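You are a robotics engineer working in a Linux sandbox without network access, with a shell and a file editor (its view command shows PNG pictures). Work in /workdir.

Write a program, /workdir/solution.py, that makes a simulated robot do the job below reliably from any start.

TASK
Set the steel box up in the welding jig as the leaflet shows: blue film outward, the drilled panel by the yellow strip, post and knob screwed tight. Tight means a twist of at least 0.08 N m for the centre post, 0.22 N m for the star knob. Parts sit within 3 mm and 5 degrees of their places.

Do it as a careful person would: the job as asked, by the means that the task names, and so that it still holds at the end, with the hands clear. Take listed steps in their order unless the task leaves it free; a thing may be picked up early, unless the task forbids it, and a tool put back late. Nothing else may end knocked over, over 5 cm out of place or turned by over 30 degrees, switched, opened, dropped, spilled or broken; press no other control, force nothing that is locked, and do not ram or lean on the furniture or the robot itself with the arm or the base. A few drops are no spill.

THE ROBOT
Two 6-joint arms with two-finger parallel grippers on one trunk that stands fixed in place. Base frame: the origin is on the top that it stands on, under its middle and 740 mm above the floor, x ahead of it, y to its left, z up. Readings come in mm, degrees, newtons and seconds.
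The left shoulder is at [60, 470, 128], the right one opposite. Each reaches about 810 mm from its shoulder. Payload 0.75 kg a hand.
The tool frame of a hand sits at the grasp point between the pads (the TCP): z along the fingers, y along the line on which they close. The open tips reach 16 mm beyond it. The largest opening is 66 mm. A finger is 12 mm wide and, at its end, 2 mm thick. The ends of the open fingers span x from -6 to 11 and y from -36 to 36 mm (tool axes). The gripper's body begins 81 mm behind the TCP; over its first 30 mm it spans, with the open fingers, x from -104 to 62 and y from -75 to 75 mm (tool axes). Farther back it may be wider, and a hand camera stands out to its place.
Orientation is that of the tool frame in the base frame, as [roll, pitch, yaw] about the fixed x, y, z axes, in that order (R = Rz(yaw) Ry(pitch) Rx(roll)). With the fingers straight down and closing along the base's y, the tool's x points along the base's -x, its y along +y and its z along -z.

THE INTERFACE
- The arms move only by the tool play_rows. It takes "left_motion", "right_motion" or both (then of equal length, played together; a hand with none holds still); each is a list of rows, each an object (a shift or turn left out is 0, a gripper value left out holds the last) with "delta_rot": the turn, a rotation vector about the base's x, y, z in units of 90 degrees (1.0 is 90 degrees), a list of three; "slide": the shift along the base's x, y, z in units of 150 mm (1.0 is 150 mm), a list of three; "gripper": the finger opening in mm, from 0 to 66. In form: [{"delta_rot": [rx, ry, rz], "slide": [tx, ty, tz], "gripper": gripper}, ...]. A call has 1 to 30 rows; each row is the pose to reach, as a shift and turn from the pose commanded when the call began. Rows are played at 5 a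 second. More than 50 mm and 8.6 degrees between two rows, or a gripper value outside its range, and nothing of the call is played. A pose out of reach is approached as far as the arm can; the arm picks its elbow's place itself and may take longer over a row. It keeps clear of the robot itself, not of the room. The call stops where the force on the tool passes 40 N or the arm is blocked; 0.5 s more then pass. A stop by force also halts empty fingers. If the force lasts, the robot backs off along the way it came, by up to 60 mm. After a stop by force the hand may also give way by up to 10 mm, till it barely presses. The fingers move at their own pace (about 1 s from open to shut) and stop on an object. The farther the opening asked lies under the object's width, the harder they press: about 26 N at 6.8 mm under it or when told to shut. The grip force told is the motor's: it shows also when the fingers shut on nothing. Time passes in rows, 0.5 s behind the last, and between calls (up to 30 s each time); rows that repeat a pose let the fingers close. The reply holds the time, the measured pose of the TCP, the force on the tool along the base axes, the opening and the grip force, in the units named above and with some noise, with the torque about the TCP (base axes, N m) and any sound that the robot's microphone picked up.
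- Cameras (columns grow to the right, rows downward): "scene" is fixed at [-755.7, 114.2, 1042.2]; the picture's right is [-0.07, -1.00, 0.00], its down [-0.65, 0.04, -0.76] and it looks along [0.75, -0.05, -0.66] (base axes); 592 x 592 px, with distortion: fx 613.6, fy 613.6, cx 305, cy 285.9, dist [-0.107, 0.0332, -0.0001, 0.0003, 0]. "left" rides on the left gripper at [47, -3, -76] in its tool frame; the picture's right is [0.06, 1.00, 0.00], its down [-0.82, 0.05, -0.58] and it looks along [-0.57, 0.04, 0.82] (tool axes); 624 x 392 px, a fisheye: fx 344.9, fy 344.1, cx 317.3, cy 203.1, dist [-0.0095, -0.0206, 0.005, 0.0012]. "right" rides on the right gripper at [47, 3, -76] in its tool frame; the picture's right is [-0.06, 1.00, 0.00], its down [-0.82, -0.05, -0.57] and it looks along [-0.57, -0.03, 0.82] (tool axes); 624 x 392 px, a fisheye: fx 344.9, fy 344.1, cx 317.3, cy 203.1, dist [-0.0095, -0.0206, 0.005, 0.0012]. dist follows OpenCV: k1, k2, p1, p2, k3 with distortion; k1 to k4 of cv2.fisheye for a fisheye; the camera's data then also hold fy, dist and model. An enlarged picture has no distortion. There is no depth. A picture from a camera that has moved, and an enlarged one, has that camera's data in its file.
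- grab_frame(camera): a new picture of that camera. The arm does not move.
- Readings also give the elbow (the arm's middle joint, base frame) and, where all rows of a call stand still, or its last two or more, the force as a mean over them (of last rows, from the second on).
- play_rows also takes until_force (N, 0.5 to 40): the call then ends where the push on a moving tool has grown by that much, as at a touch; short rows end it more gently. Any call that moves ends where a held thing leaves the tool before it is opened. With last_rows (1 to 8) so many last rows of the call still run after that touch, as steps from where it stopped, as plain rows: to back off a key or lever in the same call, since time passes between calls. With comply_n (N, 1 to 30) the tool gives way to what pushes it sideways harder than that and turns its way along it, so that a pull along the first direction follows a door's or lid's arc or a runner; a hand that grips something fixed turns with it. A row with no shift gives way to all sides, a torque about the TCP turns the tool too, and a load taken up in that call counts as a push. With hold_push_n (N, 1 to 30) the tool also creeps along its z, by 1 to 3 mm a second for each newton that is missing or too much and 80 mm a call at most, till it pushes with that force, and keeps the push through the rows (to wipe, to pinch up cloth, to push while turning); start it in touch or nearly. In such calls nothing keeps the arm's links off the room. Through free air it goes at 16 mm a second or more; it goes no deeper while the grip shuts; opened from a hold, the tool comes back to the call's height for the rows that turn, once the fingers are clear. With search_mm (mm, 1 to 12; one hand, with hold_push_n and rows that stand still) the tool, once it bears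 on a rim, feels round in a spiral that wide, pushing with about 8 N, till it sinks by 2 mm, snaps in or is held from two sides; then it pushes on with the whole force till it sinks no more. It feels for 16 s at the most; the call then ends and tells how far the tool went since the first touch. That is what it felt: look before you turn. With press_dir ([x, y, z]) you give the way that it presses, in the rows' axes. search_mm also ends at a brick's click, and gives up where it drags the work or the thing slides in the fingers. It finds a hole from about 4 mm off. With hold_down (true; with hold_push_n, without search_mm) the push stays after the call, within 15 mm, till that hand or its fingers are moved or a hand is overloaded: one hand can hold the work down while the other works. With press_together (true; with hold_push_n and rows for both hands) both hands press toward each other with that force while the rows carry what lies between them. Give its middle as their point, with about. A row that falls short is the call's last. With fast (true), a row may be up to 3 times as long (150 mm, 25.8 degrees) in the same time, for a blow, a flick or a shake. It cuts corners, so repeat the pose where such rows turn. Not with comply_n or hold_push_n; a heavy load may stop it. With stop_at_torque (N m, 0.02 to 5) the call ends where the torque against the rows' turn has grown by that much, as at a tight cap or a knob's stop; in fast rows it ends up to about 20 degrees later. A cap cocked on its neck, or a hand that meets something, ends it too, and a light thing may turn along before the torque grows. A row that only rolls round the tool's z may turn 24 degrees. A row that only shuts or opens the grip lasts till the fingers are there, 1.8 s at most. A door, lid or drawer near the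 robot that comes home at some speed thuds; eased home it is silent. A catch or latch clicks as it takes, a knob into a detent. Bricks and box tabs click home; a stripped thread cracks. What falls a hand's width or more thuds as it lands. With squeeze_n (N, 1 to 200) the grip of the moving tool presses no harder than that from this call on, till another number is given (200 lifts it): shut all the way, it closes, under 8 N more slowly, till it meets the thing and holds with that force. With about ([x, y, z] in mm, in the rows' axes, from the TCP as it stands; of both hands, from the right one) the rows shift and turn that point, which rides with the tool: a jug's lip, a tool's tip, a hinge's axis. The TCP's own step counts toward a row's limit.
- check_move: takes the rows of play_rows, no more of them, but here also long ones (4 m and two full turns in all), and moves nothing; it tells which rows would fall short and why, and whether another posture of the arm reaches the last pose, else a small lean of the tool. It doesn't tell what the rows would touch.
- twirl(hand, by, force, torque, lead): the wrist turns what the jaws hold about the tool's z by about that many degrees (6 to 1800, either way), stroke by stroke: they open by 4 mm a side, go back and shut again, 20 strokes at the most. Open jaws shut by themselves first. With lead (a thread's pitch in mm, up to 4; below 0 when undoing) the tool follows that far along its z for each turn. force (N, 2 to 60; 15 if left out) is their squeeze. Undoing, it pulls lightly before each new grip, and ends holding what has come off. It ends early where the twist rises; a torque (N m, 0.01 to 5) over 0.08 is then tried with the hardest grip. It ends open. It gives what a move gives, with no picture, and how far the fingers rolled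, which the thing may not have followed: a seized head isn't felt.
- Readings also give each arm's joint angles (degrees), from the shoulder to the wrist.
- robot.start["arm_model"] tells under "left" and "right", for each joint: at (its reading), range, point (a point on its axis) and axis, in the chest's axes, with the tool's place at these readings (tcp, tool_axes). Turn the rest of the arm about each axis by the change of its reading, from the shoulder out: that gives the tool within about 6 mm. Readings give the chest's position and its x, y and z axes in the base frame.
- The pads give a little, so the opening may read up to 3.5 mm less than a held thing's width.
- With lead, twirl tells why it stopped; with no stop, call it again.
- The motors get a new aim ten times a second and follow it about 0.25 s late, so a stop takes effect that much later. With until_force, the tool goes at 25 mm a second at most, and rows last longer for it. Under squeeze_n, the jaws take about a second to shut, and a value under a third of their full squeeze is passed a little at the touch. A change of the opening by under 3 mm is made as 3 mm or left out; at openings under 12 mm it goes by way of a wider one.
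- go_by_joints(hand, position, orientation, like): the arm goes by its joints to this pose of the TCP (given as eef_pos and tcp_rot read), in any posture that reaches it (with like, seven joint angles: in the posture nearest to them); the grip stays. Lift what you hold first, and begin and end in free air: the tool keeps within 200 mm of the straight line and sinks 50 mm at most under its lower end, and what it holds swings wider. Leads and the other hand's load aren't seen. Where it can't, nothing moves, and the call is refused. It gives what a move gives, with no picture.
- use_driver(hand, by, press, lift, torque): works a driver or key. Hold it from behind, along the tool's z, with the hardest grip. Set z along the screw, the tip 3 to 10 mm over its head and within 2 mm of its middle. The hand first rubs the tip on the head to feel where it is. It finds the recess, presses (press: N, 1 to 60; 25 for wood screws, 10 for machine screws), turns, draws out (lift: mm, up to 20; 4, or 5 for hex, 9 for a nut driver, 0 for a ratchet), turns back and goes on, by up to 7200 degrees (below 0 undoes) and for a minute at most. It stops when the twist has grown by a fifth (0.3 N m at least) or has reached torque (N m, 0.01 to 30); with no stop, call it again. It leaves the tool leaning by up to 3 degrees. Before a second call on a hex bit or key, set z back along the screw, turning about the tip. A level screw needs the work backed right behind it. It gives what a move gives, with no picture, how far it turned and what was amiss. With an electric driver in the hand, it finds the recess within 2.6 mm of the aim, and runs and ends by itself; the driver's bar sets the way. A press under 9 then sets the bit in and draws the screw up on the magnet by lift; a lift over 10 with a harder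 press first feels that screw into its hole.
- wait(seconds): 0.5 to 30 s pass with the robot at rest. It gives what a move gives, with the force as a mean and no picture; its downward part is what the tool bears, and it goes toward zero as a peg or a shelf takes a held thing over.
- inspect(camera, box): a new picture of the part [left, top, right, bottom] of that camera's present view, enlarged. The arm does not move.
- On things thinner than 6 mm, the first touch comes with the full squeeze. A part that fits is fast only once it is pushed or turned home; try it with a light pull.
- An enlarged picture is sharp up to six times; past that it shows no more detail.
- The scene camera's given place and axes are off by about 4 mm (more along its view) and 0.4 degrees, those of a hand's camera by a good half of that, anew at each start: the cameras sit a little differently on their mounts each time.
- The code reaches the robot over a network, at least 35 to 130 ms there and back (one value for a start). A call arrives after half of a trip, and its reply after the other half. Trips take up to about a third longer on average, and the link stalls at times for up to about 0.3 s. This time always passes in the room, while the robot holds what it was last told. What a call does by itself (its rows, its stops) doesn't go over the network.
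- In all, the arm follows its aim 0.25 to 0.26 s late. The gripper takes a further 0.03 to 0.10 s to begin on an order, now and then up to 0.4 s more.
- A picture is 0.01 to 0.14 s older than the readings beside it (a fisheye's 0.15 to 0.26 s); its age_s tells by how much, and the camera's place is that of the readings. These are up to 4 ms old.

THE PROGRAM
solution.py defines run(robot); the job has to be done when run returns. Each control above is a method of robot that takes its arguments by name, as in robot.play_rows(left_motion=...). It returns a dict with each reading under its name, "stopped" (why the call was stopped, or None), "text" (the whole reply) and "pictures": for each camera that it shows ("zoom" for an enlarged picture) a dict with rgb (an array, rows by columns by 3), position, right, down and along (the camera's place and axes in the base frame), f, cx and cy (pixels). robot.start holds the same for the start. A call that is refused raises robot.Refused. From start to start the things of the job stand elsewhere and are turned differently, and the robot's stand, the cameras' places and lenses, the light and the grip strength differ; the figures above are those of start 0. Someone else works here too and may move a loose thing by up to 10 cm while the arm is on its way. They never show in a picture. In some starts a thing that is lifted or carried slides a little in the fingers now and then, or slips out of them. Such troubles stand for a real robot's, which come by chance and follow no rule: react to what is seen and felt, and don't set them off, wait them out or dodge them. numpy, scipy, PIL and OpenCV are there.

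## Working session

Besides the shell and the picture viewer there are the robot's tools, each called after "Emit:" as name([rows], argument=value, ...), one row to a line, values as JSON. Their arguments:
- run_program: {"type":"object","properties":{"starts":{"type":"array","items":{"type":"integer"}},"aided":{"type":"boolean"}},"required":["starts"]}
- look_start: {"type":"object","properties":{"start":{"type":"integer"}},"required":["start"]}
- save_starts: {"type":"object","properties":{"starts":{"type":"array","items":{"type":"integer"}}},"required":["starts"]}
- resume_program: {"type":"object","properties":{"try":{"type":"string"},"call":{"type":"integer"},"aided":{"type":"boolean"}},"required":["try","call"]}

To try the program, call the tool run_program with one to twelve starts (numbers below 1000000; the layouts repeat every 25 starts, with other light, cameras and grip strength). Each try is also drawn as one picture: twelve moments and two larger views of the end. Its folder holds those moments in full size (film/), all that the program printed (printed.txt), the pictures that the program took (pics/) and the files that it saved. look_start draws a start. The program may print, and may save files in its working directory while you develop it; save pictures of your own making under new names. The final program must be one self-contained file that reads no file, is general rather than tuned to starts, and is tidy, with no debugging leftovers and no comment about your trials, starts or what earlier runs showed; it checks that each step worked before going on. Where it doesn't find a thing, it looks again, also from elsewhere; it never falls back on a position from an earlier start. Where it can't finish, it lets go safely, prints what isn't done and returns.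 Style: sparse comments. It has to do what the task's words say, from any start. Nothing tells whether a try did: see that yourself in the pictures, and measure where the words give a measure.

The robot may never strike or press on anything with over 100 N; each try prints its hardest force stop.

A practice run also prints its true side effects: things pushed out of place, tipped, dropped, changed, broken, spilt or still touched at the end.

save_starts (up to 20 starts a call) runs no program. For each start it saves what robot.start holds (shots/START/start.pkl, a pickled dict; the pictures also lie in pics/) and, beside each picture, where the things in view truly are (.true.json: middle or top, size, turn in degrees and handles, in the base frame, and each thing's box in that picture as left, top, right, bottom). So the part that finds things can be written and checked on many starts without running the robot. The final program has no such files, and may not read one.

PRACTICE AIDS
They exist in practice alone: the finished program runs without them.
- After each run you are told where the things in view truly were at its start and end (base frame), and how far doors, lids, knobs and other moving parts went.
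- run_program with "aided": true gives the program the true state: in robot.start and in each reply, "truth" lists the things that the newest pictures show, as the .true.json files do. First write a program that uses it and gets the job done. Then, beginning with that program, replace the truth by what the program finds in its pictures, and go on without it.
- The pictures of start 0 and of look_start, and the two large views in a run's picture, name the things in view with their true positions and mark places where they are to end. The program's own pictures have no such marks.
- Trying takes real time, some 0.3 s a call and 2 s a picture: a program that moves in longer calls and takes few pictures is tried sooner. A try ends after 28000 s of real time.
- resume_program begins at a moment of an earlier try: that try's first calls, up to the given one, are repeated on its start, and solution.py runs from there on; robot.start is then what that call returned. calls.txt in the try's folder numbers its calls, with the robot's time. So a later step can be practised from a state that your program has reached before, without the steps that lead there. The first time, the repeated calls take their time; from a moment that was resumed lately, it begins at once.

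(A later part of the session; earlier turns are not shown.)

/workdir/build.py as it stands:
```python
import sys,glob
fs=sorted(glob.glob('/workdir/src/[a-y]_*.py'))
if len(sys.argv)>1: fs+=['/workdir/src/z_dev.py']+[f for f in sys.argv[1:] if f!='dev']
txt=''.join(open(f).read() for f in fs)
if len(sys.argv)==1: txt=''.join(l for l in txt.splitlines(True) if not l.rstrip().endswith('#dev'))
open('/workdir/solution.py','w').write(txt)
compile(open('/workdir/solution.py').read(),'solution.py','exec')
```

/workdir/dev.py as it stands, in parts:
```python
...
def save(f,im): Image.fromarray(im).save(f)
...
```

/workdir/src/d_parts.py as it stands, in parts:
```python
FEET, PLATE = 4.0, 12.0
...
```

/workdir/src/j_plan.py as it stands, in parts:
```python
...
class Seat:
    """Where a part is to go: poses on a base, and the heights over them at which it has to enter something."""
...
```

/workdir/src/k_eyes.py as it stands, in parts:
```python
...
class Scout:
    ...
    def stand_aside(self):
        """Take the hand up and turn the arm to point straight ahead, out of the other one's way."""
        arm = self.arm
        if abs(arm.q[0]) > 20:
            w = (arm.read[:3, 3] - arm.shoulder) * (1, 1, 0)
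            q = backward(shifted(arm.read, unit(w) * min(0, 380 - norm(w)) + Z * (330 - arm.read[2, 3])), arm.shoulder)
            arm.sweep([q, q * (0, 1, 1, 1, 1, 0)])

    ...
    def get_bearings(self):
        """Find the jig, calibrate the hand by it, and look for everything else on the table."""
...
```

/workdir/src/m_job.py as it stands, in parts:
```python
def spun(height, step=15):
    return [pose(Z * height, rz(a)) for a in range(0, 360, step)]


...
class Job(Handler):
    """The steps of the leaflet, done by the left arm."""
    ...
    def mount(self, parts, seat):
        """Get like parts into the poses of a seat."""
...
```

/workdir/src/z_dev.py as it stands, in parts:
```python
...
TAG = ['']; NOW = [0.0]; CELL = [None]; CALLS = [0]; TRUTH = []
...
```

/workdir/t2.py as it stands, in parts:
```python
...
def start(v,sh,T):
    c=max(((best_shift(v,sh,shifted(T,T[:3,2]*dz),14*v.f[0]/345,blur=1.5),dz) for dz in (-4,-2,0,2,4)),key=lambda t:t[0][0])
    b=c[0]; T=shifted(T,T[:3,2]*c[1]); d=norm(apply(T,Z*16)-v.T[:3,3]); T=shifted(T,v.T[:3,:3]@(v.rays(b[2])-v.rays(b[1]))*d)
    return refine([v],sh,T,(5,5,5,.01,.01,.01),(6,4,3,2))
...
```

```bash
cd /workdir; python3 build.py && python3 lint.py; awk 'length>120' solution.py | wc -l; wc -l solution.py; grep -n "open(\|pickle\|truth\|#dev\|say(\|keep(" solution.py | head; sed -n 1,28p solution.py; grep -n "#" solution.py | cut -c1-160; grep -n "print(" solution.py; cp solution.py backups/cand23.py
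```

```text
undefined names set()
unknown attributes {'check_move', 'play_rows', 'inspect', 'go_by_joints', '_replace', 'Refused', 'wait', 'grab_frame'}
unused set()
0
2716 solution.py
"""Sets the steel box up in the welding jig: post, purge ring, blocks, panels, cover, washer, star knob.

Edge models of the things are fitted to the hand camera's pictures. The jig serves to calibrate the arm.
Lengths are in mm, angles in degrees; T is a pose as a 4 x 4 matrix, q a posture as six joint angles.
"""
import collections
import contextlib
import functools
import itertools
import math

import cv2
import numpy as np
from scipy.optimize import linear_sum_assignment
from scipy.spatial import ConvexHull
from scipy.spatial.transform import Rotation

X, Y, Z = np.eye(3)


def vec(*a):
    return np.array(a, float)


def unit(v):
    return v / (np.linalg.norm(v, axis=-1, keepdims=True) + 1e-12)


209:# The first two joints are held to where the left arm clears its own base.
618:    # A block the wrong way round still matches along its slot.
814:    # Each joint's tilt (6 x 3), its sag (6), the tool's shift (3), the camera's tilt (3), the jig's x, y and yaw.
1023:        # The robot passes over very small changes of the command; a slight roll makes it take them up.
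1029:        # An almost straight elbow comes to rest anywhere, and its neighbours make up for it.
1287:    # A slight tilt of a small thing is more often a trick of the picture, the more so where its side is dark.
1321:        # Seen along its axis, it looks much the same from either end.
1860:                    # Where the fingers reach the table first, the part is let go that little above it.
2240:        # A panel shows the hand's camera little more than its edge, too little to tell a slide by.
2307:            # The outstretched arm strays by more than a small part allows.
2433:            # An end that lies too far out rides high on a corner foot of the jig, or slips askew past it.
2439:            # The higher lip rides on a panel.
2643:        # The fingers meet the knob between its lobes.
2459:            print("The %s has slipped out of the fingers." % part.name)
2590:            print("Another try is needed: %s." % mishap)
2607:                print("Another try is needed: %s." % mishap)
2674:                print("Another try is needed: %s." % mishap)
2682:                print("The %s is tight, at %.2f N m." % (part.name, twist))
2715:        print("Stopped because %s. Not done: %s." % (trouble, ", ".join(job.undone())))
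```

Emit:
run_program(starts=[258,259,260,261,262,263,264,265,266,267])

```text
start 258: the program ran to its end; ended at 1337 s after 833 calls; force stops 0; side effects: none; picture: runs/079_start258/film.png
truly, at the start (base frame, mm): slotted block middle [200.0, 377.0, 14.0], turned -157.0 degrees; drilled side panel middle [419.0, 539.0, 45.0], turned -46.0 degrees; slotted block middle [81.0, 80.0, 14.0], turned -74.0 degrees; short side panel middle [385.0, 507.0, 45.0], turned -46.0 degrees; slotted block middle [196.0, 28.0, 14.0], turned 174.0 degrees; long side panel middle [452.0, 571.0, 45.0], turned -46.0 degrees; slotted block middle [87.0, 219.0, 14.0], turned 34.0 degrees; short side panel middle [352.0, 475.0, 45.0], turned -46.0 degrees; purge ring middle [454.0, 156.0, 7.0], turned 145.0 degrees; top cover middle [123.0, -99.0, 15.0], turned -41.0 degrees; thrust washer middle [611.0, 647.0, 5.0], turned 130.0 degrees; centre post middle [624.0, 472.0, 70.0], turned -158.0 degrees; star knob middle [474.0, 370.0, 16.0], turned 124.0 degrees; panel rack middle [402.0, 523.0, 14.0], turned -136.0 degrees; peg board middle [555.0, 444.0, 12.0], turned -158.0 degrees
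truly, at the end (base frame, mm): slotted block middle [271.0, 295.0, 30.0], turned -135.0 degrees; drilled side panel middle [279.0, 288.0, 56.0], turned -135.0 degrees; slotted block middle [377.0, 313.0, 30.0], turned 135.0 degrees; short side panel middle [369.0, 305.0, 56.0], turned 135.0 degrees; slotted block middle [359.0, 207.0, 30.0], turned 46.0 degrees; slotted block middle [253.0, 189.0, 30.0], turned -45.0 degrees; short side panel middle [261.0, 198.0, 56.0], turned -45.0 degrees; top cover middle [316.0, 252.0, 98.0], turned 45.0 degrees; thrust washer middle [315.0, 252.0, 118.0], turned 128.0 degrees; centre post middle [315.0, 251.0, 75.0], turned -143.0 degrees; star knob middle [315.0, 251.0, 135.0], turned 66.0 degrees; leaflet middle [592.0, 66.0, 133.0], turned -134.0 degrees; panel rack middle [402.0, 523.0, 14.0], turned -136.0 degrees; peg board middle [553.0, 445.0, 12.0], turned -158.0 degrees
The centre post is tight, at 0.24 N m.
Another try is needed: the slotted block does not show in the fingers.
The slotted block has slipped out of the fingers.
Another try is needed: the short panel does not go home.
The star knob is tight, at 0.36 N m.

start 259: the program ran to its end; ended at 1203 s after 747 calls; force stops 0; side effects: none; picture: runs/079_start259/film.png
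truly, at the start (base frame, mm): slotted block middle [109.0, -6.0, 14.0], turned -64.0 degrees; drilled side panel middle [485.0, 537.0, 45.0], turned -54.0 degrees; slotted block middle [131.0, 147.0, 14.0], turned -120.0 degrees; short side panel middle [448.0, 510.0, 45.0], turned -54.0 degrees; slotted block middle [127.0, 302.0, 14.0], turned -102.0 degrees; long side panel middle [522.0, 564.0, 45.0], turned -54.0 degrees; slotted block middle [344.0, 15.0, 14.0], turned -156.0 degrees; short side panel middle [411.0, 483.0, 45.0], turned -54.0 degrees; purge ring middle [502.0, 204.0, 7.0], turned 30.0 degrees; top cover middle [169.0, -145.0, 15.0], turned -110.0 degrees; thrust washer middle [738.0, 320.0, 5.0], turned -77.0 degrees; centre post middle [717.0, 458.0, 70.0], turned -138.0 degrees; star knob middle [532.0, 289.0, 12.0], turned -135.0 degrees; panel rack middle [467.0, 524.0, 14.0], turned -144.0 degrees; peg board middle [661.0, 408.0, 12.0], turned -138.0 degrees
truly, at the end (base frame, mm): slotted block middle [377.0, 313.0, 30.0], turned 135.0 degrees; drilled side panel middle [279.0, 287.0, 56.0], turned -135.0 degrees; slotted block middle [271.0, 295.0, 30.0], turned -135.0 degrees; short side panel middle [368.0, 305.0, 56.0], turned 135.0 degrees; slotted block middle [253.0, 190.0, 30.0], turned -45.0 degrees; slotted block middle [358.0, 207.0, 30.0], turned 45.0 degrees; top cover middle [316.0, 251.0, 98.0], turned -135.0 degrees; thrust washer middle [315.0, 251.0, 118.0], turned 28.0 degrees; centre post middle [315.0, 251.0, 75.0], turned 65.0 degrees; star knob middle [315.0, 251.0, 135.0], turned 7.0 degrees; leaflet middle [572.0, 41.0, 133.0], turned -135.0 degrees; panel rack middle [466.0, 524.0, 14.0], turned -144.0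 degrees
The centre post is tight, at 0.17 N m.
Another try is needed: the washer does not go home.
The star knob is tight, at 0.37 N m.

start 260: the program ran to its end; ended at 1213 s after 775 calls; force stops 0; side effects: none; picture: runs/079_start260/film.png
truly, at the start (base frame, mm): slotted block middle [90.0, 65.0, 14.0], turned 49.0 degrees; drilled side panel middle [439.0, 519.0, 45.0], turned -48.0 degrees; slotted block middle [201.0, 1.0, 14.0], turned 142.0 degrees; short side panel middle [404.0, 488.0, 45.0], turned -48.0 degrees; slotted block middle [272.0, 41.0, 14.0], turned -33.0 degrees; long side panel middle [473.0, 549.0, 45.0], turned -48.0 degrees; slotted block middle [69.0, 210.0, 14.0], turned 13.0 degrees; short side panel middle [370.0, 458.0, 45.0], turned -48.0 degrees; purge ring middle [706.0, 315.0, 7.0], turned 18.0 degrees; top cover middle [144.0, -175.0, 15.0], turned 5.0 degrees; thrust washer middle [521.0, 610.0, 5.0], turned 76.0 degrees; centre post middle [626.0, 411.0, 70.0], turned -151.0 degrees; star knob middle [472.0, 338.0, 24.0], turned -165.0 degrees; panel rack middle [421.0, 504.0, 14.0], turned -138.0 degrees; peg board middle [560.0, 374.0, 12.0], turned -151.0 degrees; leaflet middle [503.0, 24.0, 133.0], turned -131.0 degrees
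truly, at the end (base frame, mm): slotted block middle [377.0, 313.0, 30.0], turned 135.0 degrees; drilled side panel middle [280.0, 287.0, 56.0], turned -137.0 degrees; slotted block middle [359.0, 207.0, 30.0], turned 46.0 degrees; slotted block middle [271.0, 295.0, 30.0], turned -137.0 degrees; slotted block middle [253.0, 189.0, 30.0], turned -45.0 degrees; short side panel middle [369.0, 305.0, 56.0], turned 135.0 degrees; top cover middle [316.0, 251.0, 98.0], turned 45.0 degrees; thrust washer middle [315.0, 252.0, 118.0], turned -120.0 degrees; star knob middle [315.0, 251.0, 135.0], turned -12.0 degrees; leaflet middle [503.0, 24.0, 133.0], turned -131.0 degrees; panel rack middle [421.0, 503.0, 14.0], turned -139.0 degrees; peg board middle [560.0, 374.0, 12.0], turned -151.0 degrees
The centre post is tight, at 0.15 N m.
Another try is needed: the short panel does not come free.
The short panel has slipped out of the fingers.
Another try is needed: the short panel does not go home.
Another try is needed: the short panel does not go home.
The star knob is tight, at 0.51 N m.

start 261: the program ran to its end; ended at 1317 s after 878 calls; force stops 0; side effects: none; picture: runs/079_start261/film.png
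truly, at the start (base frame, mm): slotted block middle [404.0, 124.0, 14.0], turned 86.0 degrees; drilled side panel middle [526.0, 539.0, 45.0], turned -38.0 degrees; slotted block middle [80.0, 206.0, 14.0], turned -29.0 degrees; short side panel middle [498.0, 503.0, 45.0], turned -38.0 degrees; slotted block middle [159.0, 70.0, 14.0], turned -97.0 degrees; long side panel middle [555.0, 576.0, 45.0], turned -38.0 degrees; slotted block middle [289.0, -1.0, 14.0], turned -117.0 degrees; short side panel middle [469.0, 467.0, 45.0], turned -38.0 degrees; purge ring middle [755.0, 519.0, 7.0], turned 163.0 degrees; top cover middle [201.0, -185.0, 15.0], turned 136.0 degrees; thrust washer middle [761.0, 294.0, 5.0], turned 109.0 degrees; centre post middle [678.0, 468.0, 70.0], turned -133.0 degrees; star knob middle [481.0, 302.0, 12.0], turned 90.0 degrees; leaflet middle [540.0, 9.0, 133.0], turned -137.0 degrees; panel rack middle [512.0, 521.0, 14.0], turned -128.0 degrees; peg board middle [627.0, 413.0, 12.0], turned -133.0 degrees
truly, at the end (base frame, mm): slotted block middle [359.0, 207.0, 30.0], turned 45.0 degrees; drilled side panel middle [279.0, 288.0, 56.0], turned -136.0 degrees; slotted block middle [377.0, 313.0, 30.0], turned 135.0 degrees; short side panel middle [368.0, 304.0, 56.0], turned 135.0 degrees; slotted block middle [253.0, 189.0, 30.0], turned -45.0 degrees; long side panel middle [350.0, 215.0, 56.0], turned 45.0 degrees; slotted block middle [270.0, 296.0, 30.0], turned -135.0 degrees; short side panel middle [261.0, 198.0, 56.0], turned -45.0 degrees; top cover middle [315.0, 252.0, 98.0], turned -135.0 degrees; thrust washer middle [315.0, 252.0, 118.0], turned -56.0 degrees; centre post middle [315.0, 251.0, 75.0], turned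 -102.0 degrees; star knob middle [315.0, 251.0, 135.0], turned -127.0 degrees; leaflet middle [540.0, 9.0, 133.0], turned -137.0 degrees; panel rack middle [512.0, 521.0, 14.0], turned -128.0 degrees; peg board middle [627.0, 413.0, 12.0], turned -133.0 degrees
The centre post is tight, at 0.21 N m.
Another try is needed: the short panel does not go home.
Another try is needed: the cover does not go home.
The star knob is tight, at 0.40 N m.

start 262: the program ran to its end; ended at 1047 s after 652 calls; force stops 0; side effects: none; picture: runs/079_start262/film.png
truly, at the start (base frame, mm): slotted block middle [137.0, 131.0, 14.0], turned -161.0 degrees; drilled side panel middle [438.0, 542.0, 45.0], turned -41.0 degrees; slotted block middle [284.0, 20.0, 14.0], turned -66.0 degrees; short side panel middle [407.0, 507.0, 45.0], turned -41.0 degrees; slotted block middle [88.0, 291.0, 14.0], turned -76.0 degrees; long side panel middle [468.0, 577.0, 45.0], turned -41.0 degrees; slotted block middle [361.0, 73.0, 14.0], turned -148.0 degrees; short side panel middle [377.0, 473.0, 45.0], turned -41.0 degrees; purge ring middle [467.0, 316.0, 7.0], turned 141.0 degrees; top cover middle [225.0, -180.0, 15.0], turned 113.0 degrees; thrust washer middle [421.0, 398.0, 5.0], turned -126.0 degrees; centre post middle [684.0, 458.0, 70.0], turned -163.0 degrees; star knob middle [515.0, 428.0, 24.0], turned 0.0 degrees; panel rack middle [423.0, 525.0, 14.0], turned -131.0 degrees; peg board middle [612.0, 436.0, 12.0], turned -163.0 degrees
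truly, at the end (base frame, mm): slotted block middle [271.0, 295.0, 30.0], turned -135.0 degrees; drilled side panel middle [279.0, 287.0, 56.0], turned -135.0 degrees; slotted block middle [253.0, 189.0, 30.0], turned -45.0 degrees; short side panel middle [261.0, 197.0, 56.0], turned -45.0 degrees; long side panel middle [351.0, 214.0, 56.0], turned 45.0 degrees; slotted block middle [359.0, 207.0, 30.0], turned 45.0 degrees; top cover middle [315.0, 250.0, 98.0], turned 45.0 degrees; thrust washer middle [315.0, 250.0, 118.0], turned -139.0 degrees; centre post middle [315.0, 251.0, 75.0], turned -103.0 degrees; star knob middle [315.0, 251.0, 135.0], turned 123.0 degrees; leaflet middle [506.0, -6.0, 133.0], turned -129.0 degrees; panel rack middle [422.0, 524.0, 14.0], turned -131.0 degrees; peg board middle [612.0, 436.0, 12.0], turned -163.0 degrees
The centre post is tight, at 0.22 N m.
The star knob is tight, at 0.35 N m.

start 263: the program ran to its end; ended at 1144 s after 759 calls; force stops 0; side effects: none; picture: runs/079_start263/film.png
truly, at the start (base frame, mm): slotted block middle [170.0, 363.0, 14.0], turned 162.0 degrees; drilled side panel middle [437.0, 459.0, 45.0], turned -61.0 degrees; slotted block middle [227.0, -29.0, 14.0], turned -148.0 degrees; short side panel middle [397.0, 436.0, 45.0], turned -61.0 degrees; slotted block middle [402.0, 96.0, 14.0], turned 139.0 degrees; long side panel middle [478.0, 481.0, 45.0], turned -61.0 degrees; slotted block middle [105.0, 16.0, 14.0], turned -142.0 degrees; short side panel middle [357.0, 414.0, 45.0], turned -61.0 degrees; purge ring middle [675.0, 505.0, 7.0], turned -162.0 degrees; top cover middle [164.0, -167.0, 15.0], turned -73.0 degrees; thrust washer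 middle [518.0, 213.0, 5.0], turned -8.0 degrees; centre post middle [623.0, 441.0, 70.0], turned -117.0 degrees; star knob middle [643.0, 270.0, 12.0], turned 120.0 degrees; panel rack middle [417.0, 447.0, 14.0], turned -151.0 degrees; peg board middle [589.0, 374.0, 12.0], turned -117.0 degrees
truly, at the end (base frame, mm): slotted block middle [323.0, 171.0, 30.0], turned 46.0 degrees; drilled side panel middle [244.0, 252.0, 56.0], turned -136.0 degrees; slotted block middle [235.0, 260.0, 30.0], turned -136.0 degrees; short side panel middle [334.0, 269.0, 56.0], turned 135.0 degrees; slotted block middle [218.0, 154.0, 30.0], turned -44.0 degrees; slotted block middle [342.0, 277.0, 30.0], turned 135.0 degrees; short side panel middle [226.0, 162.0, 56.0], turned -45.0 degrees; top cover middle [280.0, 216.0, 98.0], turned -135.0 degrees; thrust washer middle [280.0, 216.0, 118.0], turned -130.0 degrees; centre post middle [279.0, 216.0, 75.0], turned 108.0 degrees; star knob middle [279.0, 216.0, 135.0], turned -127.0 degrees; leaflet middle [492.0, -34.0, 133.0], turned -135.0 degrees; panel rack middle [417.0, 447.0, 14.0], turned -151.0 degrees; peg board middle [589.0, 374.0, 12.0], turned -117.0 degrees
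The centre post is tight, at 0.17 N m.
Another try is needed: the short panel does not go home.
The star knob is tight, at 0.34 N m.

start 264: the program ran to its end; ended at 1182 s after 761 calls; force stops 0; side effects: none; picture: runs/079_start264/film.png
truly, at the start (base frame, mm): slotted block middle [92.0, 177.0, 14.0], turned 32.0 degrees; drilled side panel middle [556.0, 481.0, 45.0], turned -48.0 degrees; slotted block middle [224.0, 49.0, 14.0], turned -84.0 degrees; short side panel middle [522.0, 451.0, 45.0], turned -48.0 degrees; slotted block middle [382.0, 70.0, 14.0], turned 18.0 degrees; long side panel middle [590.0, 512.0, 45.0], turned -48.0 degrees; slotted block middle [104.0, 86.0, 14.0], turned 16.0 degrees; short side panel middle [488.0, 420.0, 45.0], turned -48.0 degrees; purge ring middle [518.0, 297.0, 7.0], turned 7.0 degrees; top cover middle [238.0, -186.0, 15.0], turned -31.0 degrees; thrust washer middle [391.0, 501.0, 5.0], turned -149.0 degrees; centre post middle [721.0, 456.0, 70.0], turned -107.0 degrees; star knob middle [756.0, 289.0, 12.0], turned 72.0 degrees
truly, at the end (base frame, mm): slotted block middle [253.0, 189.0, 30.0], turned -45.0 degrees; drilled side panel middle [279.0, 288.0, 56.0], turned -135.0 degrees; slotted block middle [271.0, 295.0, 30.0], turned -134.0 degrees; short side panel middle [369.0, 305.0, 56.0], turned 135.0 degrees; slotted block middle [359.0, 207.0, 30.0], turned 46.0 degrees; slotted block middle [377.0, 313.0, 30.0], turned 135.0 degrees; top cover middle [315.0, 251.0, 98.0], turned 44.0 degrees; thrust washer middle [314.0, 251.0, 118.0], turned 60.0 degrees; centre post middle [315.0, 251.0, 75.0], turned 119.0 degrees; star knob middle [315.0, 251.0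, 135.0], turned -63.0 degrees; leaflet middle [564.0, 25.0, 133.0], turned -134.0 degrees; panel rack middle [539.0, 466.0, 14.0], turned -138.0 degrees
The centre post is tight, at 0.16 N m.
The star knob is tight, at 0.36 N m.

start 265: the program ran to its end; ended at 1103 s after 684 calls; force stops 0; side effects: none; picture: runs/079_start265/film.png
truly, at the start (base frame, mm): slotted block middle [47.0, 140.0, 14.0], turned 110.0 degrees; drilled side panel middle [503.0, 448.0, 45.0], turned -30.0 degrees; slotted block middle [80.0, 251.0, 14.0], turned 75.0 degrees; short side panel middle [480.0, 409.0, 45.0], turned -30.0 degrees; slotted block middle [413.0, 126.0, 14.0], turned -41.0 degrees; long side panel middle [526.0, 488.0, 45.0], turned -30.0 degrees; slotted block middle [325.0, 14.0, 14.0], turned -179.0 degrees; short side panel middle [457.0, 369.0, 45.0], turned -30.0 degrees; purge ring middle [743.0, 483.0, 7.0], turned 102.0 degrees; top cover middle [218.0, -127.0, 15.0], turned -88.0 degrees; thrust washer middle [529.0, 285.0, 5.0], turned 143.0 degrees; centre post middle [735.0, 419.0, 70.0], turned -151.0 degrees; star knob middle [558.0, 230.0, 12.0], turned -78.0 degrees; leaflet middle [552.0, 7.0, 133.0], turned -135.0 degrees; panel rack middle [492.0, 429.0, 14.0], turned -120.0 degrees; peg board middle [669.0, 383.0, 12.0], turned -151.0 degrees
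truly, at the end (base frame, mm): slotted block middle [359.0, 207.0, 30.0], turned 45.0 degrees; drilled side panel middle [279.0, 287.0, 56.0], turned -136.0 degrees; slotted block middle [377.0, 313.0, 30.0], turned 135.0 degrees; short side panel middle [261.0, 198.0, 56.0], turned -45.0 degrees; slotted block middle [271.0, 295.0, 30.0], turned -135.0 degrees; long side panel middle [350.0, 215.0, 56.0], turned 45.0 degrees; slotted block middle [253.0, 190.0, 30.0], turned -45.0 degrees; short side panel middle [369.0, 305.0, 56.0], turned 135.0 degrees; top cover middle [315.0, 251.0, 98.0], turned -135.0 degrees; thrust washer middle [314.0, 252.0, 118.0], turned -158.0 degrees; centre post middle [315.0, 251.0, 75.0], turned 74.0 degrees; star knob middle [315.0, 251.0, 135.0], turned 64.0 degrees; panel rack middle [491.0, 428.0, 14.0], turned -120.0 degrees; leaflet middle [552.0, 7.0, 133.0], turned -135.0 degrees
The centre post is tight, at 0.25 N m.
The star knob is tight, at 0.37 N m.

start 266: the program ran to its end; ended at 1241 s after 774 calls; force stops 0; side effects: none; picture: runs/079_start266/film.png
truly, at the start (base frame, mm): slotted block middle [36.0, 238.0, 14.0], turned -102.0 degrees; drilled side panel middle [475.0, 572.0, 45.0], turned -37.0 degrees; slotted block middle [396.0, 188.0, 14.0], turned 123.0 degrees; short side panel middle [447.0, 535.0, 45.0], turned -37.0 degrees; slotted block middle [241.0, 81.0, 14.0], turned 0.0 degrees; long side panel middle [502.0, 608.0, 45.0], turned -37.0 degrees; slotted block middle [113.0, 161.0, 14.0], turned 100.0 degrees; short side panel middle [420.0, 498.0, 45.0], turned -37.0 degrees; purge ring middle [513.0, 271.0, 13.0], turned 127.0 degrees; top cover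 middle [166.0, -172.0, 15.0], turned -67.0 degrees; thrust washer middle [727.0, 433.0, 5.0], turned -26.0 degrees; centre post middle [602.0, 445.0, 70.0], turned -126.0 degrees; star knob middle [459.0, 313.0, 15.0], turned 23.0 degrees; panel rack middle [461.0, 553.0, 14.0], turned -127.0 degrees; peg board middle [558.0, 384.0, 12.0], turned -126.0 degrees
truly, at the end (base frame, mm): slotted block middle [341.0, 348.0, 30.0], turned 136.0 degrees; drilled side panel middle [243.0, 323.0, 56.0], turned -135.0 degrees; slotted block middle [235.0, 331.0, 30.0], turned -135.0 degrees; short side panel middle [226.0, 233.0, 56.0], turned -45.0 degrees; slotted block middle [217.0, 225.0, 30.0], turned -45.0 degrees; slotted block middle [324.0, 242.0, 30.0], turned 46.0 degrees; short side panel middle [333.0, 340.0, 56.0], turned 135.0 degrees; top cover middle [280.0, 286.0, 98.0], turned -135.0 degrees; thrust washer middle [279.0, 285.0, 118.0], turned -118.0 degrees; centre post middle [279.0, 286.0, 75.0], turned -112.0 degrees; star knob middle [279.0, 286.0, 135.0], turned 49.0 degrees; leaflet middle [495.0, 44.0, 133.0], turned -137.0 degrees; peg board middle [557.0, 384.0, 12.0], turned -126.0 degrees; panel rack middle [460.0, 553.0, 14.0], turned -127.0 degrees
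The centre post is tight, at 0.16 N m.
Another try is needed: the arm was stopped on its way.
The drilled panel has slipped out of the fingers.
The star knob is tight, at 0.38 N m.

start 267: the program ran to its end; ended at 1268 s after 769 calls; force stops 0; side effects: none; picture: runs/079_start267/film.png
truly, at the start (base frame, mm): slotted block middle [95.0, 178.0, 14.0], turned -44.0 degrees; drilled side panel middle [477.0, 472.0, 45.0], turned -31.0 degrees; slotted block middle [251.0, 17.0, 14.0], turned -115.0 degrees; short side panel middle [453.0, 433.0, 45.0], turned -31.0 degrees; slotted block middle [202.0, 78.0, 14.0], turned -41.0 degrees; long side panel middle [500.0, 512.0, 45.0], turned -31.0 degrees; slotted block middle [115.0, 14.0, 14.0], turned -58.0 degrees; short side panel middle [429.0, 393.0, 45.0], turned -31.0 degrees; purge ring middle [663.0, 273.0, 7.0], turned -152.0 degrees; top cover middle [278.0, -169.0, 15.0], turned -25.0 degrees; thrust washer middle [780.0, 228.0, 5.0], turned 59.0 degrees; centre post middle [656.0, 429.0, 70.0], turned -127.0 degrees; star knob middle [516.0, 247.0, 12.0], turned 86.0 degrees; panel rack middle [465.0, 453.0, 14.0], turned -121.0 degrees; leaflet middle [517.0, 50.0, 133.0], turned -135.0 degrees; peg board middle [611.0, 370.0, 12.0], turned -127.0 degrees
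truly, at the end (base frame, mm): slotted block middle [253.0, 189.0, 30.0], turned -44.0 degrees; drilled side panel middle [279.0, 288.0, 56.0], turned -136.0 degrees; slotted block middle [271.0, 296.0, 30.0], turned -136.0 degrees; short side panel middle [261.0, 198.0, 56.0], turned -45.0 degrees; slotted block middle [359.0, 207.0, 30.0], turned 45.0 degrees; slotted block middle [377.0, 312.0, 30.0], turned 135.0 degrees; short side panel middle [369.0, 304.0, 56.0], turned 135.0 degrees; top cover middle [315.0, 252.0, 98.0], turned -135.0 degrees; thrust washer middle [315.0, 252.0, 118.0], turned -171.0 degrees; centre post middle [315.0, 251.0, 75.0], turned 119.0 degrees; star knob middle [315.0, 251.0, 135.0], turned 4.0 degrees; leaflet middle [517.0, 50.0, 133.0], turned -135.0 degrees; panel rack middle [465.0, 452.0, 14.0], turned -121.0 degrees; peg board middle [587.0, 337.0, 12.0], turned -127.0 degrees
Another try is needed: the arm was stopped on its way.
The centre post is tight, at 0.17 N m.
The star knob is tight, at 0.37 N m.
```

```bash
cd /workdir; cp solution.py backups/final4.py; grep -n "#dev" src/[a-y]*.py | grep -v "^\S*\s*say(" | cut -c1-200; cat build.py; python3 - <<'E'
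from PIL import Image, ImageDraw
import glob
ims=[]
for s in range(258,268):
    f=sorted(glob.glob(f'runs/079_start{s}/film/11_*.png'))[0]
    im=Image.open(f).convert('RGB').crop((235,135,385,285)).resize((256,256),Image.LANCZOS)
    ImageDraw.Draw(im).text((4,4),str(s),fill=(255,0,0)); ims.append(im)
W=Image.new('RGB',(1280,512))
for i,im in enumerate(ims): W.paste(im,((i%5)*256,(i//5)*256))
W.save('/tmp/a.png')
E
grep -n "held\.T\|part\.T" src/k_eyes.py src/i_world.py | cut -c1-170
```

```text
src/g_arm.py:117:            if "fall short" in text: say('CHECK', text[:300], *corners)  #dev
src/k_eyes.py:285:        keep(view, 'afar')  #dev
src/m_job.py:27:        CELL[0] = self  #dev
src/m_job.py:97:        CELL[0] = helper  #dev
src/m_job.py:111:        CELL[0] = self  #dev
src/m_job.py:120:        TAG[0] = parts[0].name  #dev
src/m_job.py:160:        TAG[0] = 'screw'; self.TT = part  #dev
src/m_job.py:217:        TAG[0] = 'calib'  #dev
src/m_job.py:245:        if not isinstance(trouble, Trouble): traceback.print_exc(file=sys.stdout)  #dev
src/m_job.py:248:    dump()  #dev
import sys,glob
fs=sorted(glob.glob('/workdir/src/[a-y]_*.py'))
if len(sys.argv)>1: fs+=['/workdir/src/z_dev.py']+[f for f in sys.argv[1:] if f!='dev']
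txt=''.join(open(f).read() for f in fs)
if len(sys.argv)==1: txt=''.join(l for l in txt.splitlines(True) if not l.rstrip().endswith('#dev'))
open('/workdir/solution.py','w').write(txt)
compile(open('/workdir/solution.py').read(),'solution.py','exec')
src/k_eyes.py:40:            self.held.T = self.arm.T @ inv(self.G)
src/k_eyes.py:194:            if part.T is None:
src/k_eyes.py:197:        if part.T is None:
src/k_eyes.py:205:            hidden = screened(apply(part.T, part.skin), apply(T, arm.lens.given[:3, 3]), self.screens(part), -1).mean()
src/k_eyes.py:287:        return [view] if fit.share > 0.5 and len(outline(view, part.shape, part.T, self.screens(part))[0]) > 20 else []
src/i_world.py:96:        low = part.lowest(part.T)
```

View /tmp/a.png

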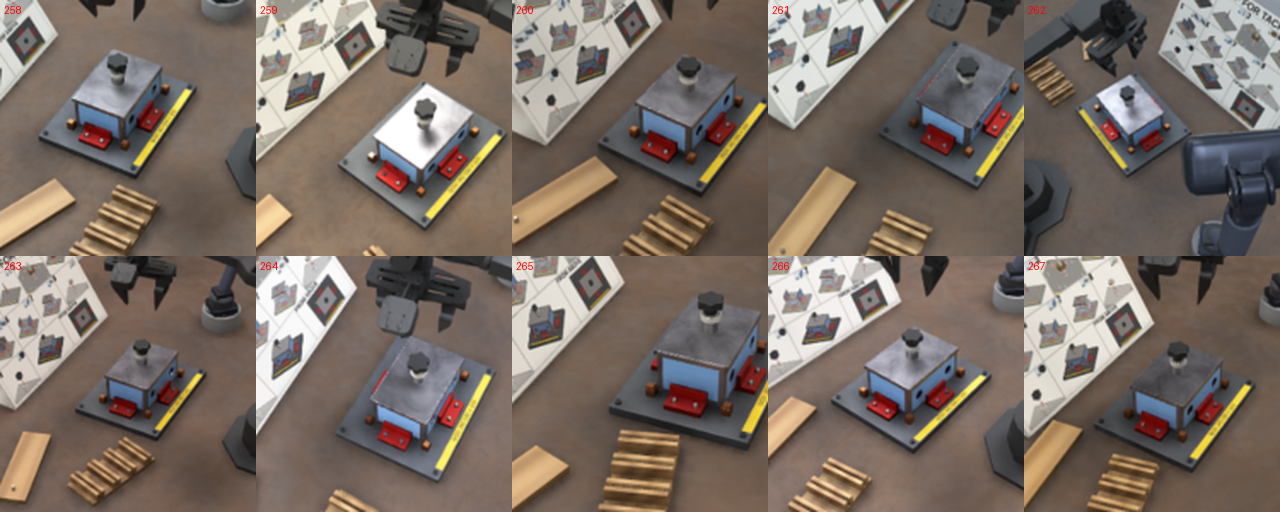

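```bash
cd /workdir; sed -n 40,75p runs/079_start267/calls.txt | cut -c1-200; ls runs/079_start267/pics | sed -n 18,32p; ls runs/079_start267/film
```

```text
40 46.3 s play_rows
41 46.4 s grab_frame
42 46.5 s check_move
43 48.7 s play_rows
44 48.8 s grab_frame
45 48.9 s check_move
46 51.3 s play_rows
47 51.4 s grab_frame
48 51.5 s check_move
49 53.6 s play_rows
50 53.6 s grab_frame
51 53.8 s check_move
52 56.6 s play_rows
53 56.7 s grab_frame
54 56.8 s check_move
55 59.0 s play_rows
56 59.1 s grab_frame
57 89.2 s check_move
58 94.0 s play_rows
59 94.1 s grab_frame
60 95.5 s play_rows
61 96.8 s play_rows
62 98.0 s play_rows
63 99.2 s play_rows
64 100.4 s play_rows
65 101.8 s play_rows
66 103.1 s play_rows
67 104.3 s play_rows
68 105.3 s play_rows
69 106.9 s play_rows
70 108.5 s play_rows
71 108.7 s check_move
72 110.7 s play_rows
73 111.9 s play_rows
74 112.9 s play_rows
75 113.7 s go_by_joints
016_left.png
019_left.json
019_left.png
023_left.json
023_left.png
026_left.json
026_left.png
030_left.json
030_left.png
033_left.json
033_left.png
037_left.json
037_left.png
040_left.json
040_left.png
00_0s.png
01_38s.png
02_102s.png
03_147s.png
04_216s.png
05_298s.png
06_415s.png
07_573s.png
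08_784s.png
09_916s.png
10_1082s.png
11_1268s.png
```

```bash
cd /workdir; sed -n 75,100p runs/079_start267/calls.txt | cut -c1-200 | tr '\n' ';'; ls runs/079_start267/pics | grep png | sed -n 17,26p; python3 - <<'E'
from PIL import Image, ImageDraw
import glob
d='runs/079_start267/'
fs=sorted(glob.glob(d+'pics/*.png'))
pick=[f for f in fs if 36<=int(f.split('/')[-1].split('_')[0])<=41][:1]+[f for f in fs if 57<=int(f.split('/')[-1].split('_')[0])<=100][:2]+[d+'film/01_38s.png',d+'film/02_102s.png',d+'film/03_147s.png']
W=Image.new('RGB',(1280,1200))
for i,f in enumerate(pick):
    im=Image.open(f).convert('RGB').resize((640,400)); ImageDraw.Draw(im).text((4,4),f.split('/')[-1],fill=(255,255,0)); W.paste(im,((i//3)*640,(i%3)*400))
W.save('/tmp/a.png')
E
```

```text
75 113.7 s go_by_joints;76 113.8 s grab_frame;77 115.0 s check_move;78 119.8 s play_rows;79 119.9 s grab_frame;80 122.2 s play_rows;81 123.4 s play_rows;82 123.5 s grab_frame;83 125.9 s play_rows;84 127.1 s play_rows;85 128.3 s play_rows;86 129.5 s play_rows;87 130.7 s play_rows;88 130.8 s grab_frame;89 134.3 s play_rows;90 135.8 s play_rows;91 137.2 s play_rows;92 137.2 s grab_frame;93 137.7 s check_move;94 144.3 s play_rows;95 147.1 s play_rows;96 148.3 s play_rows;97 149.6 s play_rows;98 150.8 s play_rows;99 152.2 s play_rows;100 153.4 s play_rows;044_left.png
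047_left.png
050_left.png
054_left.png
057_left.png
061_left.png
064_left.png
068_left.png
088_left.png
092_left.png
```

View /tmp/a.png

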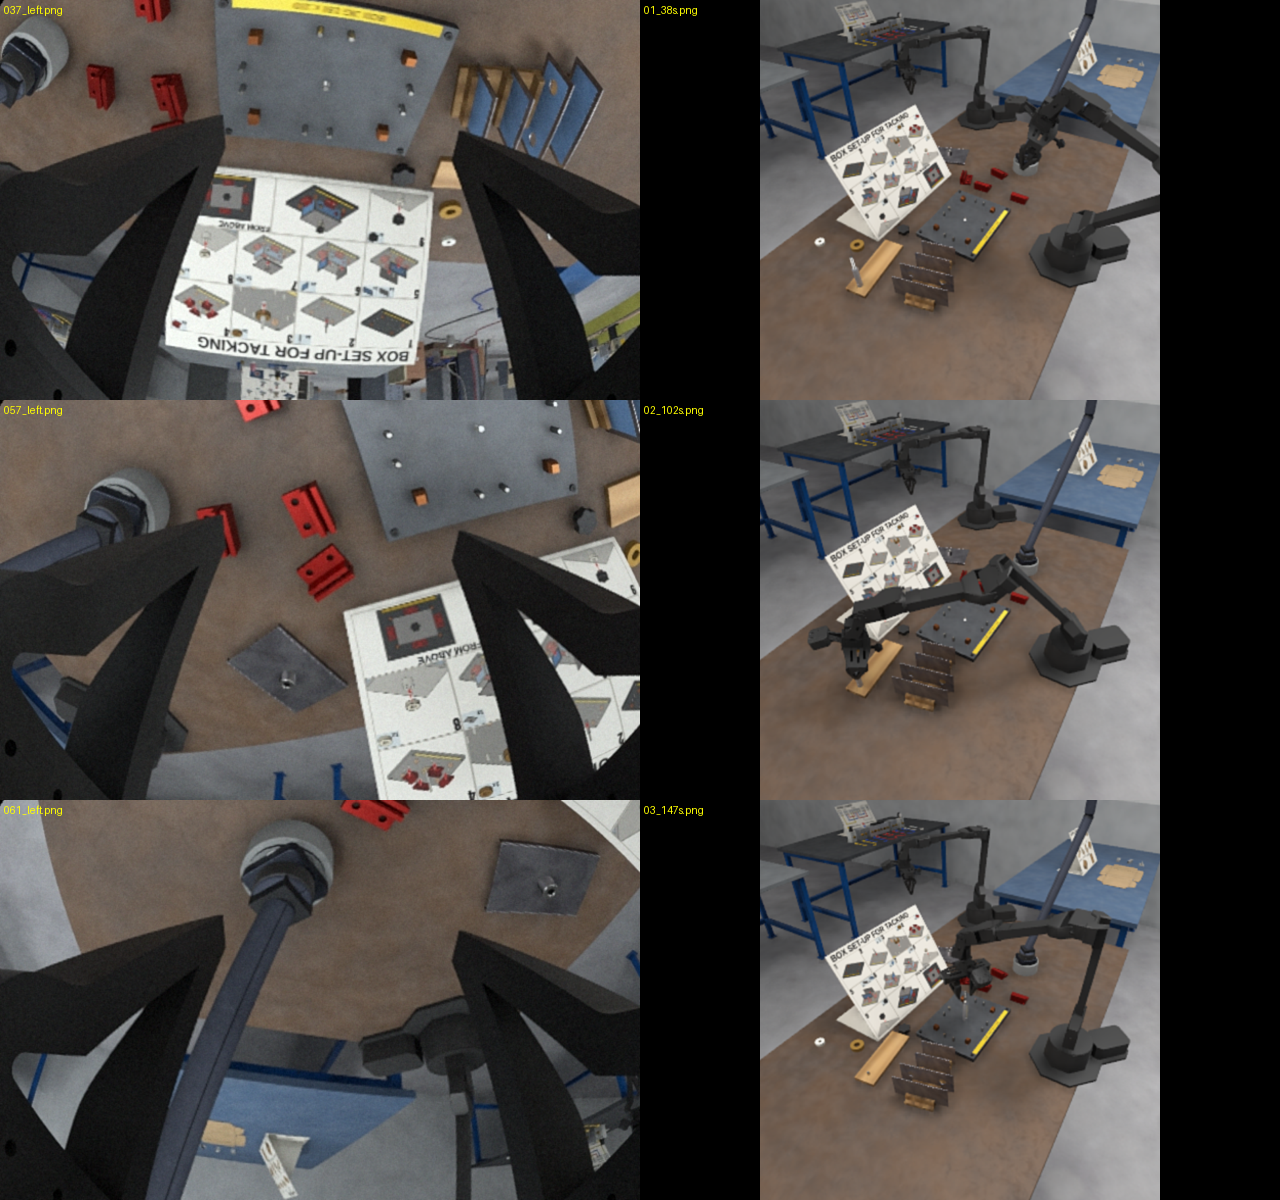

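```bash
cd /workdir; cat > exp8.py <<'E'
def _only_post(self):
    w = self.world
    TAG[0] = 'calib'
    self.helper.stand_aside()
    self.get_bearings()
    self.mount([w.post], Seat(w.jig, spun(PLATE + 4), (7,)))
Job.assemble = _only_post
E
python3 build.py dev exp8.py; sed -n 1,125p src/i_world.py
```

```text
def loft(sections, step):
    """Points on the skin of a body given as rectangles (z, x0, x1, y0, y1), with its first end."""
    points = []
    for a, b in zip(sections, sections[1:]):
        for z, x0, x1, y0, y1 in np.linspace(a, b, 1 + math.ceil(abs(a[0] - b[0]) / step)):
            x, y = np.meshgrid(np.linspace(x0, x1, 1 + math.ceil((x1 - x0) / step)),
                               np.linspace(y0, y1, 1 + math.ceil((y1 - y0) / step)))
            skin = np.ones(x.shape, bool)
            skin[1:-1, 1:-1] = not points
            points.append(np.stack([x[skin], y[skin], 0 * x[skin] + z], 1))
    return np.vstack(points)


def with_radius(P, r):
    return np.hstack([P, np.full((len(P), 1), r)])


FINGER = np.vstack([loft([(16, -3, 7.2, 0, 2), (-2, -9, 13, 1.5, 10)], 4.5),
                    loft([(-7, -11, 15, 2, 12.5), (-38, -22, 26, 4, 27), (-66, -20, 22, 5, 27)], 9)])
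PALM = np.vstack([loft([(-73, -27, 27, -78, 78), (-105, -30, 30, -78, 78)], 10),
                  loft([(-115, -30, 30, -30, 30), (-170, -35, 35, -35, 35)], 18),
                  loft([(-81, -104, -55, -24, 24), (-135, -104, -55, -24, 24)], 12),
                  loft([(-105, -45, -35, -15, 15), (-135, -45, -35, -15, 15)], 10),
                  loft([(-71, 48, 55, -12, 12), (-83, 39, 63, -12, 12), (-98, 30, 52, -12, 12)], 8)])
BETWEEN = with_radius(np.linspace((2, 0, 4), (2, 0, -66), 9), 6)
CORNERS = PALM[ConvexHull(PALM).vertices]
NIMBLE = 5.0


@functools.lru_cache(64)
def hand_points(opening, give=0.0):
    """Balls that make up the hand; the fingers may come nearer to things than the rest."""
    finger = FINGER + Y * opening / 2
    return np.vstack([with_radius(np.vstack([finger, finger * (1, -1, 1)]), -NIMBLE), with_radius(PALM, -give)])


class World:
    """What is known to stand on the table."""

    def __init__(self, shoulder):
        self.shoulder = shoulder
        trunk, feet, (x, y) = Shape(), Shape(), shoulder[:2]
        trunk.drums += [(0, 0, 50, 0, 110)]
        trunk.slabs += [(pose((-105, 0, 392), rot(Y * -17.8)), vec(26, 26, 325))]
        feet.drums += [(x, side * y, r, 0, height) for side in (1, -1) for r, height in ((105, 25), (62, 150))]
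        self.trunk, self.feet = Thing("trunk", trunk, T=np.eye(4)), Thing("feet", feet, T=np.eye(4))
        self.jig, self.leaflet = Thing("jig", make_jig()), Thing("leaflet", make_leaflet())
        self.rack, self.board = Thing("panel rack", make_rack()), Thing("peg board", make_board(), "tan")
        self.post, self.cover, self.knob = new_post(), new_cover(), new_knob()
        self.ring = new_disc("purge ring", "ochre", 0.1, 21, 10.45, 14)
        self.washer = new_disc("washer", "white", 0.02, 15, 5.85, 10)
        self.blocks = [new_block() for _ in range(4)]
        self.drilled, self.plain = Panel("drilled panel", 75, True), Panel("long panel", 75)
        self.short = [Panel("short panel", 50) for _ in range(2)]
        self.panels = [self.drilled, self.plain] + self.short
        self.parts = [self.post, self.ring, *self.blocks, *self.panels, self.cover, self.washer, self.knob]
        self.ground = [vec(x, y), vec(x, -y)]

    def known(self, *skip):
        things = [self.trunk, self.jig, self.leaflet, self.rack, self.board] + self.parts
        return [t for t in things if t.T is not None and t not in skip]

    def stack(self, base):
        """The jig or the rack, with the parts in it."""
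        return [base] + [p for p in self.parts if p.base is base]

    def group(self, base):
        return Group([(t.shape, inv(base.T) @ t.T) for t in self.stack(base)])

    def move(self, base, T):
        D = T @ inv(base.T)
        for thing in self.stack(base):
            thing.T = D @ thing.T

    def rebase(self, T):
        """Change over to the frame in which the jig has this pose; each arm reckons in one of its own."""
        D = T @ inv(self.jig.T)
        for thing in [self.trunk, self.jig, self.leaflet, self.rack, self.board] + self.parts:
            thing.T, thing.last = (None if U is None else D @ U for U in (thing.T, thing.last))

    def lose(self, thing):
        thing.last, thing.T, thing.base = thing.T, None, None
        thing.relaid = thing.fallen = False

    def free_slots(self):
        taken = [apply(inv(self.rack.T), p.centre)[0] for p in self.stack(self.rack)[1:]]
        return [pose((x, 0, 10), rz(90)) for x in RACK_SLOTS if all(abs(x - t) > 20 for t in taken)]

    def obstacles(self, *skip):
        return Obstacles(self.known(*skip), self.feet)

    def surroundings(self, part):
        """Everything, with the table at the height at which a part is seen to lie on it."""
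        low = part.lowest(part.T)
        return Obstacles(self.known(), self.feet, max(low, -4) * (low < 2.5))

    def screens(self, *skip):
        return [(t.shape, t.T) for t in self.known(*skip) + [self.feet]]

    def tops(self, thing):
        """What a thing may come to lie on, with the heights."""
        tops = [(self.board, 12.0), (self.jig, FEET + PLATE)]
        if self.cover.base:
            tops.append((self.cover, FEET + PLATE + 77))
        return [(base, top) for base, top in tops if base.T is not None and base is not thing]

    def levels(self, spot, thing):
        """The heights of what a thing near this spot may lie on."""
        levels = [0.0]
        for base, top in self.tops(thing):
            beyond = (np.abs(apply(inv(base.T), spot)) - base.skin.max(0))[:2].max()
            levels = levels * int(beyond > -25) + [top] * int(beyond < 15)
        return levels

    def bare_spots(self, part):
        """Places with room between things that were seen on the table, the handiest first."""
        table, obstacles = cv2.convexHull(np.float32(self.ground)), self.obstacles(part)
        options, spots = [], []
        for distance, bearing in itertools.product(range(270, 601, 30), range(-82, 41, 4)):
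            spot = self.shoulder * (1, 1, 0) + rz(bearing) @ X * distance
            room = obstacles.distance(vec(*spot[:2], 15, 0.7 * part.radius)[None], table=False, limit=110)
            if room > 12 and cv2.pointPolygonTest(table, (float(spot[0]), float(spot[1])), True) > 0:
                options.append((abs(distance - 390) / 5 + max(0, -45 - bearing) - room, spot))
```

Emit:
run_program(starts=[267], aided=true)

```text
start 267: the program ran to its end; ended at 149 s after 97 calls; force stops 0; side effects: none; picture: runs/080_start267/film.png
truly, at the start (base frame, mm): slotted block middle [95.0, 178.0, 14.0], turned -44.0 degrees; drilled side panel middle [477.0, 472.0, 45.0], turned -31.0 degrees; slotted block middle [251.0, 17.0, 14.0], turned -115.0 degrees; short side panel middle [453.0, 433.0, 45.0], turned -31.0 degrees; slotted block middle [202.0, 78.0, 14.0], turned -41.0 degrees; long side panel middle [500.0, 512.0, 45.0], turned -31.0 degrees; slotted block middle [115.0, 14.0, 14.0], turned -58.0 degrees; short side panel middle [429.0, 393.0, 45.0], turned -31.0 degrees; purge ring middle [663.0, 273.0, 7.0], turned -152.0 degrees; top cover middle [278.0, -169.0, 15.0], turned -25.0 degrees; thrust washer middle [780.0, 228.0, 5.0], turned 59.0 degrees; centre post middle [656.0, 429.0, 70.0], turned -127.0 degrees; star knob middle [516.0, 247.0, 12.0], turned 86.0 degrees; panel rack middle [465.0, 453.0, 14.0], turned -121.0 degrees; leaflet middle [517.0, 50.0, 133.0], turned -135.0 degrees; peg board middle [611.0, 370.0, 12.0], turned -127.0 degrees
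truly, at the end (base frame, mm): slotted block middle [95.0, 178.0, 14.0], turned -44.0 degrees; drilled side panel middle [477.0, 472.0, 45.0], turned -31.0 degrees; slotted block middle [251.0, 17.0, 14.0], turned -115.0 degrees; short side panel middle [453.0, 433.0, 45.0], turned -31.0 degrees; slotted block middle [202.0, 78.0, 14.0], turned -41.0 degrees; long side panel middle [500.0, 512.0, 45.0], turned -31.0 degrees; slotted block middle [115.0, 14.0, 14.0], turned -58.0 degrees; short side panel middle [429.0, 393.0, 45.0], turned -31.0 degrees; purge ring middle [663.0, 273.0, 7.0], turned -152.0 degrees; top cover middle [278.0, -169.0, 15.0], turned -25.0 degrees; thrust washer middle [780.0, 228.0, 5.0], turned 59.0 degrees; centre post middle [315.0, 251.0, 78.0], turned 99.0 degrees; star knob middle [516.0, 247.0, 12.0], turned 86.0 degrees; leaflet middle [517.0, 50.0, 133.0], turned -135.0 degrees; panel rack middle [465.0, 453.0, 14.0], turned -121.0 degrees; peg board middle [610.0, 370.0, 12.0], turned -127.0 degrees
145 v23 DONE
real 132 s, sim 149 s, cpu 82 s, peak 332 MB
```

```bash
cd /workdir; sed -n 28,60p runs/080_start267/say.txt | grep -v "go 1" | cut -c1-150; cat > solution.py <<'E'
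def run(robot):
    print(robot.start["text"][:900])
    r = robot.grab_frame(camera="left")
    print([(t["name"], t["centre"], t["tilt"]) for t in r.get("truth", []) if "post" in t["name"] or "board" in t["name"]])
    r = robot.grab_frame(camera="scene")
    print([(t["name"], t["centre"], t["tilt"]) for t in r.get("truth", []) if "post" in t["name"] or "board" in t["name"]])
E
```

```text
60 v18 learn 0.96 297
60 v18 learn 0.00 0
60 v18 learn 0.90 483
60 v18 learn 0.00 0
60 v18 learn 0.96 355
60 v18 found peg board(609,367,5.1 t0 y53)
60 v18 found slotted block(247,16,12.5 t0 y65)
60 v18 found slotted block(92,177,12.4 t0 y136)
60 v18 found slotted block(111,14,12.7 t0 y122)
60 v18 found slotted block(195,98,50.9 t65 y152)
60 v18 found purge ring(661,270,6.4 t0 y-0)
60 v18 found cover(274,-170,14.9 t0 y155)
60 v18 found washer(777,225,4.4 t0 y0)
60 v18 found star knob(514,246,11.9 t0 y26)
60 v18 plan centre post(655,427,69.1 t1 y-0) cost 1.7 width 16 opening 32 lean 14  [-4.4 54.7 42.4 1.3 67.7 -3.3]
95 v19 review centre post(655,427,69.1 t1 y-0) 0.90 350 [-1.1 1.1 1.2 0.6 -0.4 0.0]
95 v19 review purge ring(661,270,6.4 t0 y-0) 0.80 185 [-0.5 0.4 0.1 -0.2 -0.1 0.0]
104 v19 creep 4.72 0.74 [-0.7 -0.2 -3.9 0.2 1.3 -0.2]
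105 v19 creep -2.04 -0.34 [0.6 0.2 2.7 0.2 0.5 -0.2]
111 v19 at grip [0.1 0.5 -0.8 0.2 0.6 0.1]
112 v19 gripped 15.00 [0.6 0.9 -0.8 0.3 0.4 -0.1]
114 v19 lifted [-0.3 -0.2 -0.2 0.0 0.1 -0.3] 15.00
114 v19 go 2
   HELD centre post [316.0 252.0 106.0] y101 t0
120 v20 anchor 0.87 245 [0.3 0.1 0.2 0.1 -0.0 0.1]
120 v20 in hand centre post 0.74 229 [0.7 -0.3 1.4 -0.3 -0.1 0.1]
   HELD centre post [315.0 251.0 88.0] y100 t0
130 v21 anchor 0.87 229 [0.1 -0.1 0.3 0.0 0.0 0.1]
130 v21 in hand centre post 0.75 232 [0.1 -0.1 -0.0 0.0 0.0 -0.4]
136 v21 at gate 7 0 0 [0.0 0.4 0.0 0.2 -0.4 0.2]
137 v21 creep 0.27 2.43 [-0.4 -0.1 -0.3 -0.5 -1.1 -0.4]
138 v21 creep 0.42 1.96 [0.9 -0.5 -0.7 -0.6 -1.3 -0.3]
```

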